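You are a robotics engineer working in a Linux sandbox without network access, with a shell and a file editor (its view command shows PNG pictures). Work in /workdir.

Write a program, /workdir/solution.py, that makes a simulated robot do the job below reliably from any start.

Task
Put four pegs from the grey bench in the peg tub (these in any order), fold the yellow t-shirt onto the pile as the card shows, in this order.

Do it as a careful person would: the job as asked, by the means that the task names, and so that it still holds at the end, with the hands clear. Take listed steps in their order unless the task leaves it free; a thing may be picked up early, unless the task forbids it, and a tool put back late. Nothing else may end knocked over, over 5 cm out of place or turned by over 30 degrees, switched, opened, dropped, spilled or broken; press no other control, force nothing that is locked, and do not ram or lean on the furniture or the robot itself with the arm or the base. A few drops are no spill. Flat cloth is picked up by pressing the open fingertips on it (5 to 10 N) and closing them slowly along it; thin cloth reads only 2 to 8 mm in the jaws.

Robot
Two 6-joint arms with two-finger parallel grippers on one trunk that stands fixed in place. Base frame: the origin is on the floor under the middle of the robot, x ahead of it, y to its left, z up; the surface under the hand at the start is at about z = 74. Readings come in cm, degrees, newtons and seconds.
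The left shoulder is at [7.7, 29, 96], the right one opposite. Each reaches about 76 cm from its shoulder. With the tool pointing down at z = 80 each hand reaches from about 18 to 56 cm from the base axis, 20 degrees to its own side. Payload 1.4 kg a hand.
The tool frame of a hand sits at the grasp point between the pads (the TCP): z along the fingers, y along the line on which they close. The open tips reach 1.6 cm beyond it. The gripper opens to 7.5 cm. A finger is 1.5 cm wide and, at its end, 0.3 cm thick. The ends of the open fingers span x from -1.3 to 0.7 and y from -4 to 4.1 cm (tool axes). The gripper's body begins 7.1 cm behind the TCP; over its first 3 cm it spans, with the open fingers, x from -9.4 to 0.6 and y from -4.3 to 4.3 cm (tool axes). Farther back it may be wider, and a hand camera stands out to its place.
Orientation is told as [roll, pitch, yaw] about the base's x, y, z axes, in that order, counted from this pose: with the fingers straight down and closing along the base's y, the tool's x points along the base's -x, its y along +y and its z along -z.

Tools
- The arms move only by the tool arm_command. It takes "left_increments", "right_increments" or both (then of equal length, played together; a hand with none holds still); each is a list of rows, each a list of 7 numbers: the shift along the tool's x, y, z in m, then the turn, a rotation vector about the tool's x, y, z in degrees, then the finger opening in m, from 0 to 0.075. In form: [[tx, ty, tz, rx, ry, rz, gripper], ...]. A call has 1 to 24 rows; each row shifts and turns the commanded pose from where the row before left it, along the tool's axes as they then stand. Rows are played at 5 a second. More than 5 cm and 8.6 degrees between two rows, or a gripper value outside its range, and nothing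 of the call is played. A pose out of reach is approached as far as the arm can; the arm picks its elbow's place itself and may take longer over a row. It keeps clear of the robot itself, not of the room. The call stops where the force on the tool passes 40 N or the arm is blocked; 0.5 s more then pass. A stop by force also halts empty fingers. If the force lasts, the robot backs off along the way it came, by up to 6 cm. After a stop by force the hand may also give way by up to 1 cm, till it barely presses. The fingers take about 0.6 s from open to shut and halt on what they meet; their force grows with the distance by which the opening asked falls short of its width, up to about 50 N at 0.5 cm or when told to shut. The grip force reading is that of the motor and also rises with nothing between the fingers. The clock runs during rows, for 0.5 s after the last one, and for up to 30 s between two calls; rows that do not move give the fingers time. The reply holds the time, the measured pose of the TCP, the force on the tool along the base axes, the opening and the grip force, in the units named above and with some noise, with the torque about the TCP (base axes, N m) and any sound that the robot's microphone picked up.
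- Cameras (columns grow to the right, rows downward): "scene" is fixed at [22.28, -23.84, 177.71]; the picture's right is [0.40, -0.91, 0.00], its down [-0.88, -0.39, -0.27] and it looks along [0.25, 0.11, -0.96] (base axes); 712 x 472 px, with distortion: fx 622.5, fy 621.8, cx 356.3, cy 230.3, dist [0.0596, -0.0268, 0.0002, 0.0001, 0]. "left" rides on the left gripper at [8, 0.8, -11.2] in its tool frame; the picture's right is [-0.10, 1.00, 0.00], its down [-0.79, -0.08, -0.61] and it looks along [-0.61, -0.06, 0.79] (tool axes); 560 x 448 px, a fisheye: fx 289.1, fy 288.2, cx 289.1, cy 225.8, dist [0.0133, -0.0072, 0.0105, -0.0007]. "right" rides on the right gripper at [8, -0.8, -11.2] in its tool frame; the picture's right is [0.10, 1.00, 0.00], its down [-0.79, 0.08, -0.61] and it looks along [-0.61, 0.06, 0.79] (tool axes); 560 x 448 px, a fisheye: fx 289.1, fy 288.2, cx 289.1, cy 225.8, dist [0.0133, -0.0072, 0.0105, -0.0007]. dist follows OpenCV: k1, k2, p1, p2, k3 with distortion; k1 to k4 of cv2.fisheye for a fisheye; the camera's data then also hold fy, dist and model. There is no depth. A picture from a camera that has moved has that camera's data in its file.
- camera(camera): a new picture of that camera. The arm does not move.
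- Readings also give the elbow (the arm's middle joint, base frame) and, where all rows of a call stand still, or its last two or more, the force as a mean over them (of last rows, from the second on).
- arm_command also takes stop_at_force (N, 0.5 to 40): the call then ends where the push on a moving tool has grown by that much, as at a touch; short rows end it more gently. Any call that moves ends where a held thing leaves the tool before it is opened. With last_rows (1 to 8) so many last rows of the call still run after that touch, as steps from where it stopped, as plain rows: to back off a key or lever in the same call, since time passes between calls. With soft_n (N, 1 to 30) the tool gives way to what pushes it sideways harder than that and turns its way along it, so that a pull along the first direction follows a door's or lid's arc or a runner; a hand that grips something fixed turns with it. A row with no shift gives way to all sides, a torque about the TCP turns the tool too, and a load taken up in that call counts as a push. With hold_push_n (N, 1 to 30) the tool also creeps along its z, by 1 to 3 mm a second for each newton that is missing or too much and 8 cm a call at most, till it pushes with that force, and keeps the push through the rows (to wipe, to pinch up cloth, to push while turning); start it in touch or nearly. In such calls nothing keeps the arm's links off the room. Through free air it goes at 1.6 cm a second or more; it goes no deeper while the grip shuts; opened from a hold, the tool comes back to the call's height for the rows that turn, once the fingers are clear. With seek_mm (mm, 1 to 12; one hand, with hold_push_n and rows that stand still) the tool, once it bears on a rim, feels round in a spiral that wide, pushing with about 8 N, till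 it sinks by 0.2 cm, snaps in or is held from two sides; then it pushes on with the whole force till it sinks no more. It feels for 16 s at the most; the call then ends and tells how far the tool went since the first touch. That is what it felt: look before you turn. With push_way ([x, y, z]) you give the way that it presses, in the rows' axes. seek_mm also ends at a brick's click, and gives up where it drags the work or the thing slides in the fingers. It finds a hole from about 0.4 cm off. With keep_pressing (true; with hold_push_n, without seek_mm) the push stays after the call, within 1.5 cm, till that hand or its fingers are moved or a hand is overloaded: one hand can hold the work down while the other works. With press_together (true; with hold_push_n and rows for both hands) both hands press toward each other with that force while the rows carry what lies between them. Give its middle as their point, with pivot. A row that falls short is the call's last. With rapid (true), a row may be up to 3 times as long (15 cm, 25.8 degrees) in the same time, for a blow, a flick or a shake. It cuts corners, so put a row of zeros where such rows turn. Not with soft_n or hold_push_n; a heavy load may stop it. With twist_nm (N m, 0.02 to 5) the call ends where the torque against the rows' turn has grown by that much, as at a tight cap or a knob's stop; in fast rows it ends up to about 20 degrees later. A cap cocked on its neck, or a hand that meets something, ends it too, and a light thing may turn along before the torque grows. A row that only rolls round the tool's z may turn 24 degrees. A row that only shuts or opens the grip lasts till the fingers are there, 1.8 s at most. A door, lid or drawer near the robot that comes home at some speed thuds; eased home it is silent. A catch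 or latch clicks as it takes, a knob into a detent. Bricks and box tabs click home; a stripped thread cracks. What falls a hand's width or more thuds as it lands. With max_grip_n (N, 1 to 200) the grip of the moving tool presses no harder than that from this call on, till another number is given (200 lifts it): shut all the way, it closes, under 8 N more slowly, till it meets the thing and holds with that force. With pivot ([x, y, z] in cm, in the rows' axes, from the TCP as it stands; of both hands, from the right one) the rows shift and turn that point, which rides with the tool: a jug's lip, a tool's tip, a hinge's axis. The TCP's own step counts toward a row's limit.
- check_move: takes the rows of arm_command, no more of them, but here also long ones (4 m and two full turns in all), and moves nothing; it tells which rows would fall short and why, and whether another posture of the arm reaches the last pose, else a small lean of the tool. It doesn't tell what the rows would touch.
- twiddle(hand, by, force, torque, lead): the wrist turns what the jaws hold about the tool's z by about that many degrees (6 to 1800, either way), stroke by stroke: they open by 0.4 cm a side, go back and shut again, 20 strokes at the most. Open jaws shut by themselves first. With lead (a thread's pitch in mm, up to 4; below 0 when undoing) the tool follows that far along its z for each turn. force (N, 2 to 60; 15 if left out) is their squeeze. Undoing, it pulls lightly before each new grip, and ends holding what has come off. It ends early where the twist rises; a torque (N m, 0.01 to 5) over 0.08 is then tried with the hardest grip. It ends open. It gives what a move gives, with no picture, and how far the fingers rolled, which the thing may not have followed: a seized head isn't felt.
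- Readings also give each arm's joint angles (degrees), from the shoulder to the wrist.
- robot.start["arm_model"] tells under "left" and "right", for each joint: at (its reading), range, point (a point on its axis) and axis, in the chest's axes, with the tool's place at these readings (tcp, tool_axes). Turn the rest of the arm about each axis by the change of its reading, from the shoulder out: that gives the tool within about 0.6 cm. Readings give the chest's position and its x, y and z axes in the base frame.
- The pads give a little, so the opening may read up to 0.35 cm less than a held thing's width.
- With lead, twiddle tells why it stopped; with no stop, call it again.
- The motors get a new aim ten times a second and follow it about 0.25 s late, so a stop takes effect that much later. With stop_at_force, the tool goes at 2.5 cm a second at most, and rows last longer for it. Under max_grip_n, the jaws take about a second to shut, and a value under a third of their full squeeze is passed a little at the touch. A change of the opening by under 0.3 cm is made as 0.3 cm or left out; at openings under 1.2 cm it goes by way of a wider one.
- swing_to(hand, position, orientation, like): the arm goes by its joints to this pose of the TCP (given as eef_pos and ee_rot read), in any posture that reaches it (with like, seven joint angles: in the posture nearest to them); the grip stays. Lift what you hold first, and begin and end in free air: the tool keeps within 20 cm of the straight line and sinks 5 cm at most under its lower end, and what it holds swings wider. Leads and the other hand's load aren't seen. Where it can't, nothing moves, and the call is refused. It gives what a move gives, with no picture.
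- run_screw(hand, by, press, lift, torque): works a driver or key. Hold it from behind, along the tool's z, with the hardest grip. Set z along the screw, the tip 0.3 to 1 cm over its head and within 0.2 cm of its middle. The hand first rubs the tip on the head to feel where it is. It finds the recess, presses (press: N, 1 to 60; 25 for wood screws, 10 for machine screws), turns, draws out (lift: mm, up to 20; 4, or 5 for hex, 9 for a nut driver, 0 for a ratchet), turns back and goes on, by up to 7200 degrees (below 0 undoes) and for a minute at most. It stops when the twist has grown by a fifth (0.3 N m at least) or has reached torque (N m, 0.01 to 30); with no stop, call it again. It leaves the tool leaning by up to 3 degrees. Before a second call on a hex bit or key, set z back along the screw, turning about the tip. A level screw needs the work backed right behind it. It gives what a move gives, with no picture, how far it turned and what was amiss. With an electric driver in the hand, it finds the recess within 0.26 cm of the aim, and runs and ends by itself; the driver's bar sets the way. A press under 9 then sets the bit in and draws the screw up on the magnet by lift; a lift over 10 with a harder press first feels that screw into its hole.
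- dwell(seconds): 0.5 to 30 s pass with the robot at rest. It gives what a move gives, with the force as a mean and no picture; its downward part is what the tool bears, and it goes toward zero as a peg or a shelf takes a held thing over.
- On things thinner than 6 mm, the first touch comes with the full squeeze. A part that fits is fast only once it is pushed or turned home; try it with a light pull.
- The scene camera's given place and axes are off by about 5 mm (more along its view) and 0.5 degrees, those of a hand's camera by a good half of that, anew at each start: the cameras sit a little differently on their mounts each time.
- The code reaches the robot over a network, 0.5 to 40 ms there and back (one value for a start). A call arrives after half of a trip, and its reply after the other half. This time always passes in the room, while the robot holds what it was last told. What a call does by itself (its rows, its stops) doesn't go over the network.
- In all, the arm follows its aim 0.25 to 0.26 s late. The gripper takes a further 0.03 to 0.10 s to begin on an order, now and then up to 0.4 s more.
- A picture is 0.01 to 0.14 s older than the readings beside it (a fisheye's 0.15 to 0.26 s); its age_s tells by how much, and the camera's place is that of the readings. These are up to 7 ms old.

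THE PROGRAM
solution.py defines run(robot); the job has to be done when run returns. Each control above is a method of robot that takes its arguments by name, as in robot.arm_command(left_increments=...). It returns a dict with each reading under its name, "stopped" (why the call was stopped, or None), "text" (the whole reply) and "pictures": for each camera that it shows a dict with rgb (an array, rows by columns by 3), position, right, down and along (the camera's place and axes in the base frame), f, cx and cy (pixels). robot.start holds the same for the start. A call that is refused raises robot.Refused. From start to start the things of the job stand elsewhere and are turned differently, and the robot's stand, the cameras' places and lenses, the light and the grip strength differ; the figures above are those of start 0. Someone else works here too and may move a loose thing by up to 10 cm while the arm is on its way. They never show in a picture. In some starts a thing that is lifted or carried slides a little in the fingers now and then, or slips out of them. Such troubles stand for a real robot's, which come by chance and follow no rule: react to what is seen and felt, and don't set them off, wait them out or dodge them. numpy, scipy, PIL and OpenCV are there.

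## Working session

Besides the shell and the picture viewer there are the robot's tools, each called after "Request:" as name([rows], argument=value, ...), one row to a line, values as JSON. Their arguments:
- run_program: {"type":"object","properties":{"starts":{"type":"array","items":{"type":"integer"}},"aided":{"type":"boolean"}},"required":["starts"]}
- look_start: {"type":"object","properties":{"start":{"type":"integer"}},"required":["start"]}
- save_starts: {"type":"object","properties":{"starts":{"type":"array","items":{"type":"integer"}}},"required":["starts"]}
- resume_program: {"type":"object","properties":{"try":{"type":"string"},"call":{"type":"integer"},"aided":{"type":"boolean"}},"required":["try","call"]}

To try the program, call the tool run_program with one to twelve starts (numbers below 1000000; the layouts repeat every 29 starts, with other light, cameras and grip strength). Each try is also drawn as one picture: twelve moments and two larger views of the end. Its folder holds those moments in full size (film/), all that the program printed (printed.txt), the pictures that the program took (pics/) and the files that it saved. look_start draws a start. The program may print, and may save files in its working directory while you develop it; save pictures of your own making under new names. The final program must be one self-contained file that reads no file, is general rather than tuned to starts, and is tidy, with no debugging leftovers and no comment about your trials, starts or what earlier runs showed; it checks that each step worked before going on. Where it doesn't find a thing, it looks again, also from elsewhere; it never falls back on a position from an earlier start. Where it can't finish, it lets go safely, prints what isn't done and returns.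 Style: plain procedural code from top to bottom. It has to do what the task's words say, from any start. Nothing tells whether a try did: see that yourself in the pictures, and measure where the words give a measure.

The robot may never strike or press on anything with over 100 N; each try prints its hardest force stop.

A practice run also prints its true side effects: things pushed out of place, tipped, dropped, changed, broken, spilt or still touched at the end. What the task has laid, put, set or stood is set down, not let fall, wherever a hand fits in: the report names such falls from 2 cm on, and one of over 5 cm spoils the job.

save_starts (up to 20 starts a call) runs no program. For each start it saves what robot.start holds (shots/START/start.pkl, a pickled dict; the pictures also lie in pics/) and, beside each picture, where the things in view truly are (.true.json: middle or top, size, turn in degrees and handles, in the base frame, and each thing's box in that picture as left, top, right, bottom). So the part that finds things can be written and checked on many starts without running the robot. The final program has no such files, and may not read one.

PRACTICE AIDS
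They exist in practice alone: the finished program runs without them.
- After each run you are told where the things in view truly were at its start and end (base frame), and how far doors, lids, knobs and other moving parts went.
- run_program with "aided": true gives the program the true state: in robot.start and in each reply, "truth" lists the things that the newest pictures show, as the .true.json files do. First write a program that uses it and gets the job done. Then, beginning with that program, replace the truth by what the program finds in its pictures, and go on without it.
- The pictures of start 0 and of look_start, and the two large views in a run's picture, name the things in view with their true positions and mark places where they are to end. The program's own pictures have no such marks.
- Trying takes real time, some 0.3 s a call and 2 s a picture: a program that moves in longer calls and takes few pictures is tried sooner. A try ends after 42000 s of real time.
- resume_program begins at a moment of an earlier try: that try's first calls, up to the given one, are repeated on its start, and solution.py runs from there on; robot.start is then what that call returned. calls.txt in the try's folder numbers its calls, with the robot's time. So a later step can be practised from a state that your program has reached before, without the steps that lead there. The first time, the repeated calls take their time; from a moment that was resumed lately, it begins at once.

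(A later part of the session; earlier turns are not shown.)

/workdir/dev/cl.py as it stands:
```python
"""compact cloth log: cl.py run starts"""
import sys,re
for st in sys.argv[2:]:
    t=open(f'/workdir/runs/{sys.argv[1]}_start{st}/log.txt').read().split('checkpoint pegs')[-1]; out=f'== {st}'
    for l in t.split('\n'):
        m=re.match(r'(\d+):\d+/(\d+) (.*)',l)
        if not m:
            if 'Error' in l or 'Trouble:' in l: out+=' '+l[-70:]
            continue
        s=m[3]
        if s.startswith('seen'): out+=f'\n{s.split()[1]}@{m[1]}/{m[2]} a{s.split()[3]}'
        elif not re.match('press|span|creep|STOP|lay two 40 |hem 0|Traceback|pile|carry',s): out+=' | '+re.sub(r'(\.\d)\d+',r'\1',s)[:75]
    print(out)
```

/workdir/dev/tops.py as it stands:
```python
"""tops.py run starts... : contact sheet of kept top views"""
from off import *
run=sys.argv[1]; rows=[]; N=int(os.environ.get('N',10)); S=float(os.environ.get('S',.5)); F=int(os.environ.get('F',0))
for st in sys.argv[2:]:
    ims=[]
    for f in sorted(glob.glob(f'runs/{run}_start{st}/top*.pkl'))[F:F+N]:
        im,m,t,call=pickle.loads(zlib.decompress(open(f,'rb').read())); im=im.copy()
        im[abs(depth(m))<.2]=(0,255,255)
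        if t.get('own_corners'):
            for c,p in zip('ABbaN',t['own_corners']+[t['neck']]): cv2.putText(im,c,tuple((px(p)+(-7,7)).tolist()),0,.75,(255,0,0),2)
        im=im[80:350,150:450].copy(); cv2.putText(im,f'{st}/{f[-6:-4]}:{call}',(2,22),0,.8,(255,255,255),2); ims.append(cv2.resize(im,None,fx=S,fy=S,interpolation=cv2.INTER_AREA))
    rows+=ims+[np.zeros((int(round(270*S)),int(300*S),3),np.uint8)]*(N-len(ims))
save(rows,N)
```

```bash
cd /workdir && python3 dev/cl.py 036 176 195 198 | cut -c1-300; grep STOP runs/036_start176/log.txt | sed 's/the force on the tool passed its limit at//; s/(the readings are from after the stop); the commanded pose is now the measured one//' | cut -c1-200
```

```text
== 176
1@228/429 a308 | strip right [39.5,11.8] -95.0 68.0 -7.1 | shifts [-0.5,-0.2,0.0] | shut 0.2
2@249/755 a406 | strip right [43.5,-41.8] 95.0 68.0 -7.1 | shifts [0.0,0.0,0.0] | shut 0.4
3@263/1002 a434 | pair [[41.3,1.8],[43.3,-44.1]] | lay two 42.0 [26.0,-0.5] 0.0 39.0 -11.7 | shifts [0.2,-0.2,0.0] [-0.2,0.5,0.0] | shut 0.4 0.4 | taut 41.6 False | lay two 41.6 [26.0,-0.5] 0.0 39.0 -11.7
4@297/1338 a541 | hem 1 | pair [[49.0,1.0],[24.1,-22.4]] | trouble stopped in row 13 (left hand): the force on the tool passed its lim | anchor right False [0.0,-0.0,-0.0] | lagging left [0.5,0.1,-2.6] [-48.3,-18.9,92.5,81.4,89.0,-2.2] [-47.1,-21.9, | anchor left False [0.0,-0.0,-0.0]
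5@323/1373 a547 | strip right [39.5,11.8] -95.0 68.0 -7.1 | shifts [0.0,0.0,0.0] | shut 0.4
6@344/1675 a494 | pair [[42.8,16.6],[43.5,-27.8]] | shifts [-0.8,0.5,0.0] [-0.2,0.0,0.0] | shut 0.6 0.4 | taut 45.0 False | lay two 45.0 [26.0,-0.5] 0.0 39.0 -11.7
7@378/2161 a748 | hem 1 | pair [[23.9,19.5],[48.7,-9.5]] | shifts [-0.2,0.0,0.0] [-0.2,0.0,0.0] | shut 0.6 0.4 | taut 42.2 False | lay two 42.2 [26.0,-0.5] 0.0 39.0 -11.7
8@415/2612 a656 | hem 2.2 | face up False 192.2 True | shifts [0.0,0.0,0.0] [0.0,-0.2,0.0] | shut 0.5 0.2 | taut 32.1 True | trouble stopped in row 22 (left hand): the force on the tool passed its lim | trouble letting go stopped in row 2 (left hand): the force on the tool pass | anchor left False [
9@464/3131 a480 | strip left [47.5,28.0] -110.0 60.0 -5.7 | shifts [-0.5,0.8,0.0] | shut 0.4
10@488/3345 a501 | pair [[49.3,29.5],[34.5,-12.7]] | lay two 40.7 [26.0,-0.5] 0.0 39.0 -11.7 | shifts [-1.2,0.8,0.0] [0.0,-0.2,0.0] | shut 0.4 0.4 | taut 42.7 False | lay two 42.7 [26.0,-0.5] 0.0 39.0 -11.7
11@524/3618 a913 | hem 2.0 | face up False 174.6 True | shifts [0.5,0.2,0.0] [0.0,-0.2,0.0] | shut 0.3 0.5 | taut 30.7 True | trouble stopped in row 22 (left hand): the force on the tool passed its lim | trouble letting go stopped in row 2 (left hand): the force on the tool pass | anchor left False 
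12@568/4100 a524 | strip left [47.5,28.0] -110.0 60.0 -5.7 | shifts [0.0,0.2,0.0] | shut 0.3
13@595/4295 a533 | pair [[49.6,28.5],[24.8,-13.2]] | lay two 44.2 [26.0,-0.5] 0.0 39.0 -11.7 | shifts [-1.0,0.5,0.0] [0.0,0.0,0.0] | shut 0.3 0.5 | taut 46.4 False | lay two 46.4 [26.0,-0.5] 0.0 39.0 -11.7
14@626/4553 a568 | hem 1.3 | face up False 225.5 True | shifts [0.0,0.2,0.0] [0.2,-0.2,0.0] | shut 0.1 0.3 | shut 0.2 0.3 | taut 31.8 True | trouble stopped in row 22 (left hand): the force on the tool passed its lim | anchor left False [-1.6,0.8,-2.9] | anchor right False [0.0,-0.1,0.1] | strip rig
15@661/4898 a698 | pair [[41.0,13.9],[33.3,-31.5]] | lay two 41.9 [26.0,-0.5] 0.0 39.0 -11.7 | lagging left [-1.7,1.1,-0.8] [-34.3,33.1,91.5,55.3,90.0,72.6] [-34.6,34.4,9 | shifts [-0.8,0.2,0.0] [0.0,0.0,0.0] | shut 0.0 0.4 | shut 0.1 0.4 | taut 47.7 False | lay two 47.7 [26.0,-0.5] 0.0 39.0 -11.7 |
16@700/5214 a579 | hem 1 | pair [[24.9,20.0],[43.9,-18.0]] | shifts [-0.2,0.0,0.0] [0.0,0.0,0.0] | shut 0.2 0.3 | taut 46.8 False | lay two 46.8 [26.0,-0.5] 0.0 39.0 -11.7
17@738/5476 a761 | hem 1.1 | face up False 150.4 True | shifts [1.0,0.0,0.0] [-0.2,-0.2,0.0] | shut 0.3 0.4 | taut 39.7 False | lay two 39.7 [26.0,-0.5] 0.0 39.0 -11.7
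18@773/5675 a970 | hem 1 | pair [[57.1,-0.8],[25.3,-21.9]] | shifts [1.5,-0.2,0.0] [0.0,0.0,0.0] | trouble stopped in row 3 (left hand): the force on the tool passed its limi | trouble letting go stopped in row 2 (left hand): the force on the tool pass | anchor left False [0.1,-0.1,0.1] | anchor rig
19@807/5716 a970 | strip right [39.5,11.8] -95.0 68.0 -7.1 | shifts [0.0,-0.2,0.0] | shut 0.4
20@828/5880 a633 | strip right [43.5,-41.8] 95.0 68.0 -7.1 | shifts [0.0,0.0,0.0] | shut 0.4
21@842/6076 a552 | pair [[45.0,-0.8],[47.5,-43.1]] | trouble stopped in row 20 (left hand): the force on the tool passed its lim | anchor left False [0.0,-0.1,-0.0]
22@859/6098 a549 | strip right [39.5,11.8] -95.0 68.0 -7.1 | shifts [0.0,0.2,0.0] | shut 0.2
23@876/6206 a588 | pair [[41.5,12.8],[35.0,-37.1]] | lay two 45.9 [26.0,-0.5] 0.0 39.0 -11.7 | shifts [0.0,0.0,0.0] [-0.2,0.0,0.0] | shut 0.4 0.2 | taut 53.9 False | lay two 53.9 [26.0,-0.5] 0.0 39.0 -11.7
24@910/6415 a789 | hem 1 | pair [[27.7,28.0],[48.4,-7.5]] | shifts [0.0,0.0,0.0] [-0.2,0.2,0.0] | shut 0.4 0.3 | taut 46.6 False | lay two 46.6 [26.0,-0.5] 0.0 39.0 -11.7
25@949/6654 a953 | hem 2.4 | face up False 185.3 True | shifts [0.2,0.2,0.0] [0.0,-0.2,0.0] | shut 0.3 0.4 | taut 29.7 True
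26@990/6950 a1359 | flat [] 0 | checkpoint flat | flap right 1 2.5 15.0 7.2 12.4 0 17.1 | shifts [-0.2,-0.2,0.0] | shut 0.3
27@1021/7059 a1149 | edges [[-14.8,-14.8,-15.0,-14.8,-17.2,-22.5,-14.0],[6.8,7.8,8.0,10.5,15.8,1 | flap right 1 31.5 16.4 8.8 13.2 45 1.8 | shifts [0.0,-0.2,0.0] | shut 0.4
28@1049/7192 a1014 | edges [[-15.2,-15.0,-15.2,-15.5,-17.0,-22.8,-15.5],[6.2,7.2,7.5,7.5,7.8,7.8 | flap left -1 2.5 15.5 7.2 12.8 0 23.3 | shifts [-0.8,0.5,0.0]     if time.time() - T0 > LIMIT: raise TimeoutError TimeoutError
== 195
1@211/411 a306 | strip right [41.8,13.0] -90.0 68.0 -7.3 | shifts [-0.2,0.0,0.0] | shut 0.2
2@236/748 a498 | strip right [43.2,-48.5] 90.0 68.0 -7.4 | shifts [-0.2,-0.2,0.0] | shut 0.3
3@253/956 a499 | pair [[43.5,-7.6],[47.5,-49.7]] | shifts [0.2,0.2,0.0] [-0.8,0.0,0.0] | shut 0.4 0.4 | taut 40.8 False | lay two 40.8 [27.5,-6.0] 5.0 39.0 -10.4
4@284/1152 a803 | hem 1 | pair [[25.3,13.9],[47.8,-22.5]] | shifts [0.2,-0.2,0.0] [0.0,-0.2,0.0] | shut 0.5 0.3 | taut 50.0 False | lay two 50.0 [27.5,-6.0] 5.0 39.0 -10.6
5@317/1502 a669 | hem 1 | pair [[43.2,12.9],[41.7,-18.7]] | shifts [0.5,0.0,0.0] [0.0,0.0,0.0] | shut 0.3 0.3 | taut 33.6 True
6@356/1865 a1217 | flat [[28.0,14.0],[30.0,14.0],[32.0,14.0],[34.0,14.0],[32.0,16.3],[2.0,-13. | known pair [2, 3] [[37.6,12.6],[39.9,-19.8]] | shifts [0.2,-0.2,0.0] [0.0,0.0,0.0] | shut 0.3 0.0 | shut 0.3 0.4 | taut 32.1 False | lay two 32.1 [27.5,-6.0] 5.0 39.0 -11.6
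7@390/2204 a745 | hem 1 | pair [[56.1,3.0],[28.5,-25.4]] | shifts [0.5,-0.5,0.0] [0.0,0.0,0.0] | shut 0.3 0.8 | taut 36.8 False | lay two 36.8 [27.5,-6.0] 5.0 39.0 -10.7
8@418/2564 a616 | hem 1 | pair [[49.4,2.0],[27.6,-24.5]] | shifts [0.5,-0.2,0.0] [0.0,-0.2,0.0] | shut 0.6 0.7 | taut 37.7 False | lay two 37.7 [27.5,-6.0] 5.0 39.0 -10.7
9@448/2925 a454 | hem 1 | pair [[46.9,0.7],[28.3,-24.6]] | shifts [0.8,-0.5,0.0] [0.0,-0.2,0.0] | shut 0.4 0.8 | taut 35.8 False | lay two 35.8 [27.5,-6.0] 5.0 39.0 -11.1
10@474/3351 a305 | hem 1 | strip right [41.8,13.0] -90.0 68.0 -7.3 | shifts [-0.2,-0.2,0.0] | shut 0.5
11@499/3630 a468 | strip right [43.2,-48.5] 90.0 68.0 -7.4 | shifts [-0.2,0.2,0.0] | shut 0.4
12@513/3823 a548 | pair [[39.5,-5.4],[41.6,-49.0]] | lay two 40.7 [27.5,-6.0] 5.0 39.0 -10.4 | shifts [0.0,-0.2,0.0] [0.0,0.2,0.0] | shut 0.3 0.7 | taut 42.9 False | lay two 42.9 [27.2,-5.5] -5.0 39.0 -10.4
13@551/4132 a828 | hem 1 | pair [[55.4,3.2],[22.8,-26.5]] | lay two 40.2 [27.5,-6.0] 5.0 39.0 -10.4 | shifts [0.5,-0.2,0.0] [-0.2,0.0,0.0] | shut 0.0 0.5 | shut 0.4 0.5 | taut 42.2 False | lay two 42.2 [27.5,-6.0] 5.0 39.0 -10.4
14@592/4487 a902 | hem 2.4 | face up False 181.9 True | shifts [1.8,-0.5,0.0] [0.0,-0.2,0.0] | shut 0.2 0.2 | taut 31.7 True
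15@633/4698 a1298 | flat [] 0 | checkpoint flat | flap right 1 2.5 15.5 7.2 12.8 0 12.8 | shifts [-0.5,-0.2,0.0] | shut 0.2
16@660/4762 a1141 | edges [[-15.0,-15.8,-15.8,-15.2,-18.2,-18.5,-12.5],[7.8,8.0,8.5,9.8,19.8,17 | flap right 1 29.0 19.5 8.8 17.6 45 3.3 | shifts [-0.2,-0.2,0.0] | shut 0.2
17@687/4835 a1035 | edges [[-14.0,-15.2,-15.2,-15.2,-19.5,-19.5,-14.0],[8.8,8.5,8.8,8.5,8.0,9.2 | flap left -1 2.5 14.4 7.2 12.4 0 26.2 | shifts [-0.2,-0.2,0.0] | shut 0.1 | shut 0.3
18@717/4955 a816 | edges [[-5.8,-7.2,-10.0,-16.2,-18.0,-16.0,-9.8],[7.2,7.5,8.0,8.5,8.2,9.2,9. | first 8.9 | flap right -1 27.0 18.0 8.7 14.7 45 5.3 | shifts [-0.2,-0.2,0.0] | shut 0.3
19@739/5055 a686 | edges [[-5.5,-6.5,-8.8,-9.0,-9.2,-9.2,-10.0],[7.2,7.5,8.0,8.5,8.2,9.0,9.8]] | checkpoint sides | hem fold [[64.2,-5.0],[62.6,-15.9]] 37.0 0.0 True True | shifts [0.5,-0.2,0.0] [-0.2,-1.0,0.0] | shut 0.2 0.2
20@759/5176 a392 | packet [40.8,-3.7] 193.5 [[-10.5,-10.2,-10.0,-9.5,-9.5,-9.2,-8.5,3.0],[7.0, | checkpoint hem | neat [23.5,20.1] 0.8 83.1
21@769/5187 a391 | strip right [41.8,13.0] -90.0 68.0 -7.3 | shifts [0.0,0.0,0.0] | shut 0.6
22@794/5391 a553 | strip right [43.2,-48.5] 90.0 68.0 -7.4 | shifts [-0.2,-0.2,0.0] | shut 0.3
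23@809/5495 a599 | pair [[41.0,-3.5],[45.2,-49.2]] | lay two 41.5 [27.5,-6.0] 5.0 39.0 -10.4 | shifts [-0.2,-1.0,0.0] [-0.2,-0.2,0.0] | shut 0.8 0.6 | taut 46.7 False | lay two 46.7 [27.2,-5.5] -5.0 39.0 -11.1
24@840/5790 a534 | hem 1 | pair [[43.9,1.2],[25.0,-28.3]] | shifts [0.5,0.0,0.0] [-0.2,-0.2,0.0] | shut 0.4 0.6 | taut 37.2 False | lay two 37.2 [27.5,-6.0] 5.0 39.0 -10.7
25@878/6160 a1020 | hem 1 | pair [[58.4,0.5],[26.6,-24.0]] | shifts [1.8,-0.5,0.0] [0.0,-0.2,0.0] | shut 0.3 0.4 | taut 49.5 False | lay two 49.5 [27.2,-5.5] -5.0 39.0 -10.6
26@913/6413 a778 | hem 1 | pair [[29.5,20.5],[48.5,-17.2]] | shifts [0.0,-0.2,0.0] [-0.2,0.0,0.0] | shut 0.7 0.3 | taut 46.3 False | lay two 46.3 [27.2,-5.5] -5.0 39.0 -11.0
27@952/6784 a915 | hem 2.7 | face up False 180.6 True | shifts [2.0,-0.8,0.0] [0.0,-0.5,0.0] | shut 0.3 0.4 | taut 33.1 True
28@994/7023 a1301 | flat [] 0 | strip right [41.8,13.0] -90.0 68.0 -7.3 | shifts [0.5,-0.2,0.0] | shut 0.4     if time.time() - T0 > LIMIT: raise TimeoutError TimeoutError
== 198
1@217/414 a297 | strip right [36.5,9.5] -90.0 68.0 -7.1 | shifts [0.0,0.0,0.0] | shut 0.2
2@233/713 a423 | strip right [59.5,-30.5] 115.0 68.0 -6.4 | shifts [0.2,-0.2,0.0] | shut 0.6
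3@258/998 a458 | pair [[46.8,11.4],[63.4,-29.2]] | lay two 40.0 [29.8,1.0] 0.0 36.0 -10.8 | shifts [-0.2,0.0,0.0] [0.5,-0.5,0.0] | shut 0.4 0.5 | taut 45.2 False | lay two 45.2 [29.8,1.0] 0.0 36.0 -10.8
4@293/1430 a574 | hem 1 | pair [[49.0,1.5],[25.0,-24.2]] | shifts [0.8,0.0,0.0] [0.0,0.0,0.0] | shut 0.0 0.8 | shut 0.4 0.7 | taut 33.4 False | lay two 33.4 [29.8,1.0] 0.0 36.0 -10.8
5@334/2012 a641 | hem 1 | pair [[55.1,7.7],[30.7,-18.2]] | shifts [0.2,0.2,0.0] [0.0,0.2,0.0] | shut 0.3 0.6 | taut 43.2 False | lay two 43.2 [29.8,1.0] 0.0 36.0 -10.8
6@367/2433 a413 | hem 1 | pair [[47.1,5.0],[29.3,-18.6]] | shifts [0.0,0.0,0.0] [0.2,0.2,0.0] | shut 0.2 0.8 | taut 30.6 False | lay two 30.6 [29.8,1.0] 0.0 36.0 -10.8
7@405/2796 a660 | hem 1.7 | face up False -2.1 False | strip left [39.0,35.5] -90.0 60.0 -6.4 | shifts [0.5,0.0,0.0] | shut 0.2
8@420/2941 a601 | pair [[41.0,36.0],[42.5,-10.5]] | lay two 42.3 [29.8,1.0] 0.0 36.0 -10.8 | shifts [0.0,0.2,0.0] [0.0,0.0,0.0] | shut 0.2 0.6 | taut 44.9 False | lay two 44.9 [29.8,1.0] 0.0 36.0 -10.8
9@449/3210 a777 | hem 1.2 | face up False 224.7 True | shifts [-0.2,0.2,0.0] [0.0,0.0,0.0] | shut 0.2 0.2 | taut 28.8 True
10@491/3548 a1129 | flat [[6.0,14.0],[8.0,14.0],[10.0,14.0],[12.0,14.0],[14.0,14.0],[16.0,14.0] | known pair [2, 3] [[34.5,15.5],[31.5,-16.4]] | shifts [-0.5,0.0,0.0] [0.0,0.5,0.0] | shut 0.6 0.4 | taut 36.7 False | lay two 36.7 [29.8,1.0] 0.0 36.0 -10.8
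11@529/3906 a1056 | hem 1.7 | face up False 181.2 True | shifts [0.2,0.2,0.0] [0.5,-0.2,0.0] | shut 0.3 0.3 | taut 27.3 True
12@570/4164 a1259 | flat [] 0 | checkpoint flat | flap right 1 2.5 14.2 7.2 12.4 0 20.2 | shifts [0.5,-0.2,0.0] | shut 0.3
13@603/4269 a1077 | edges [[-14.5,-14.2,-14.5,-14.8,-17.0,-20.8,-12.5],[5.8,6.5,7.2,9.5,13.8,17 | flap right 1 31.0 16.9 8.8 13.2 45 5.1 | shifts [0.2,0.5,0.0] | shut 0.4
14@626/4340 a957 | edges [[-15.8,-15.2,-15.2,-15.5,-16.5,-19.8,-14.5],[4.5,5.5,6.5,6.5,6.8,8.2 | flap left -1 2.5 15.8 7.2 13.3 0 21.7 | shifts [-0.5,0.0,0.0] | shut 0.3
15@648/4439 a729 | edges [[-7.2,-6.8,-7.8,-10.2,-16.5,-16.8,-10.2],[4.2,5.2,6.2,6.5,6.8,8.0,8. | first 7.5 | flap left -1 29.0 18.9 9.3 15.4 45 8.1 | shifts [0.0,0.5,0.0] | shut 0.4
16@669/4583 a601 | edges [[-7.2,-6.8,-7.2,-8.2,-8.5,-9.2,-9.2],[4.0,5.0,6.0,6.5,6.8,8.0,8.5]] | checkpoint sides | hem fold [[64.6,6.5],[63.9,-4.5]] 37.0 0.0 True True | shifts [-0.2,0.8,0.0] [0.2,-0.8,0.0] | shut 0.0 0.0 | shut 0.2 0.0 | shut 0.2 0.2
17@703/4806 a315 | packet [44.6,-0.2] 178.6 [[-8.8,-9.5,-9.0,-8.5,-8.0,-6.8,-4.2,-0.0],[7.5,8. | checkpoint hem | neat [20.1,18.4] 1.5 85.3
18@710/4815 a308 | strip left [39.0,35.5] -90.0 60.0 -6.4 | shifts [-0.2,0.0,0.0] | shut 0.6
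19@725/5023 a517 | pair [[38.8,36.3],[42.0,-8.7]] | lay two 40.7 [29.8,1.0] 0.0 36.0 -10.8 | shifts [-0.2,0.5,0.0] [0.2,0.2,0.0] | shut 0.6 0.6 | taut 39.7 False | lay two 39.7 [29.8,1.0] 0.0 36.0 -10.8
20@754/5309 a573 | hem 1.2 | face up False 233.6 True | shifts [0.0,0.2,0.0] [0.2,-0.2,0.0] | shut 0.7 0.4 | taut 26.8 True
21@794/5550 a1066 | flat [[28.0,12.0],[30.0,12.0],[32.0,12.0],[34.0,12.0],[6.0,14.0],[20.0,14.0 | known pair [2, 3] [[33.5,14.0],[42.5,-11.9]] | shifts [-0.2,0.5,0.0] [0.0,0.0,0.0] | shut 0.3 0.3 | taut 35.9 False | lay two 35.9 [29.8,1.0] 0.0 36.0 -10.8
22@832/5880 a807 | hem 1.8 | face up False 161.3 True | shifts [0.5,-0.2,0.0] [0.5,-0.5,0.0] | shut 0.3 0.2 | taut 28.5 True
23@872/6120 a1220 | flat [] 0 | checkpoint flat | flap right 1 2.5 15.2 7.2 12.4 0 20.1 | shifts [0.2,-0.5,0.0] | shut 0.3
24@903/6204 a1036 | edges [[-14.2,-14.0,-14.2,-13.8,-14.8,-18.0,-10.2],[7.0,7.5,8.5,10.5,15.5,1 | flap right 1 31.5 15.3 8.8 13.2 45 3.3 | shifts [0.2,0.5,0.0] | shut 0.4
25@926/6292 a914 | edges [[-15.2,-15.2,-15.5,-15.2,-15.5,-18.5,-13.5],[5.5,6.0,6.2,6.2,6.2,6.8 | flap left -1 2.5 15.2 7.2 12.4 0 21.9 | shifts [-0.5,0.0,0.0] | shut 0.3
26@951/6371 a684 | edges [[-6.8,-7.0,-7.8,-10.8,-15.8,-16.2,-10.2],[4.8,5.5,6.0,6.0,5.8,6.2,6. | first 6.1 | flap left -1 29.5 17.8 9.3 13.1 45 11.4 | shifts [0.0,0.2,0.0] | shut 0.6
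27@975/6506 a576 | edges [[-6.8,-7.0,-8.0,-9.0,-9.0,-8.8,-9.2],[4.8,5.5,6.0,6.0,5.8,6.2,6.0]] | checkpoint sides | hem fold [[65.7,7.2],[65.9,-3.8]] 37.0 0.0 True True | shifts [-0.2,1.0,0.0] [0.0,-0.8,0.0] | shut 0.0 0.0 | shut 0.0 0.0 | shut 0.1 0.2 | trouble stopped in row 15 (left hand): the hel
28@1011/6957 a444 | strip right [36.5,9.5] -90.0 68.0 -7.1 | shifts [0.8,-0.8,0.0] | shut 0.6     if time.time() - T0 > LIMIT: raise TimeoutError TimeoutError
299:451/1343 STOP stopped in row 13 (left hand):  40 N  [] [23.5,6.1,129.1,44.8,90.0,-2.3]
433:679/2856 STOP stopped in row 22 (left hand):  55 N  [] [-13.1,76.6,32.7,43.7,90.5,-13.2] [11.8,74.6,36.7,41.7,89.5,11.9]
435:682/2884 STOP stopped in row 2 (left hand):  40 N  [] [13.2,66.6,32.8,57.4,83.8,15.4]
441:693/2984 STOP stopped in row 8 (left hand):  40 N  [] [3.8,-3.4,46.2,81.3,90.0,0.0]
541:865/3867 STOP stopped in row 22 (left hand):  55 N  [] [-13.7,77.8,30.3,44.9,90.5,-13.8] [12.4,75.5,34.9,42.5,89.5,12.5]
543:868/3894 STOP stopped in row 2 (left hand):  40 N  [] [12.7,69.1,31.7,52.8,84.7,14.5]
549:879/3987 STOP stopped in row 10 (left hand):  40 N  [] [3.8,-3.4,46.2,81.3,90.0,0.0]
646:1041/4763 STOP stopped in row 22 (left hand):  52 N  [] [-13.2,76.8,32.3,43.9,90.5,-13.3] [11.9,74.8,36.4,41.8,89.5,12.0]
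780:1253/5684 STOP stopped in row 3 (left hand):  40 N  [] [-35.7,76.9,25.2,55.5,69.4,-40.5] [32.1,15.6,134.8,29.6,90.0,-30.2]
782:1256/5686 STOP stopped in row 2 (left hand):  40 N  [] [-35.6,70.4,26.3,60.1,69.6,-40.7]
844:1372/6083 STOP stopped in row 20 (left hand):  67 N  [] [-41.5,68.8,25.5,79.3,96.4,45.4]
```

```bash
cd /workdir && N=12 S=0.44 python3 dev/tops.py 036 176 195 198 && cp tmp/s.png tmp/s1.png && N=12 F=12 S=0.44 python3 dev/tops.py 036 176 195 198 && python3 -c "
import cv2,numpy as np
a=cv2.imread('tmp/s1.png');b=cv2.imread('tmp/s.png');h=a.shape[0]//3
cv2.imwrite('tmp/s.png',np.vstack([x[k*h:(k+1)*h] for k in range(3) for x in (a,b)]))"
```

```text
(no output)
```

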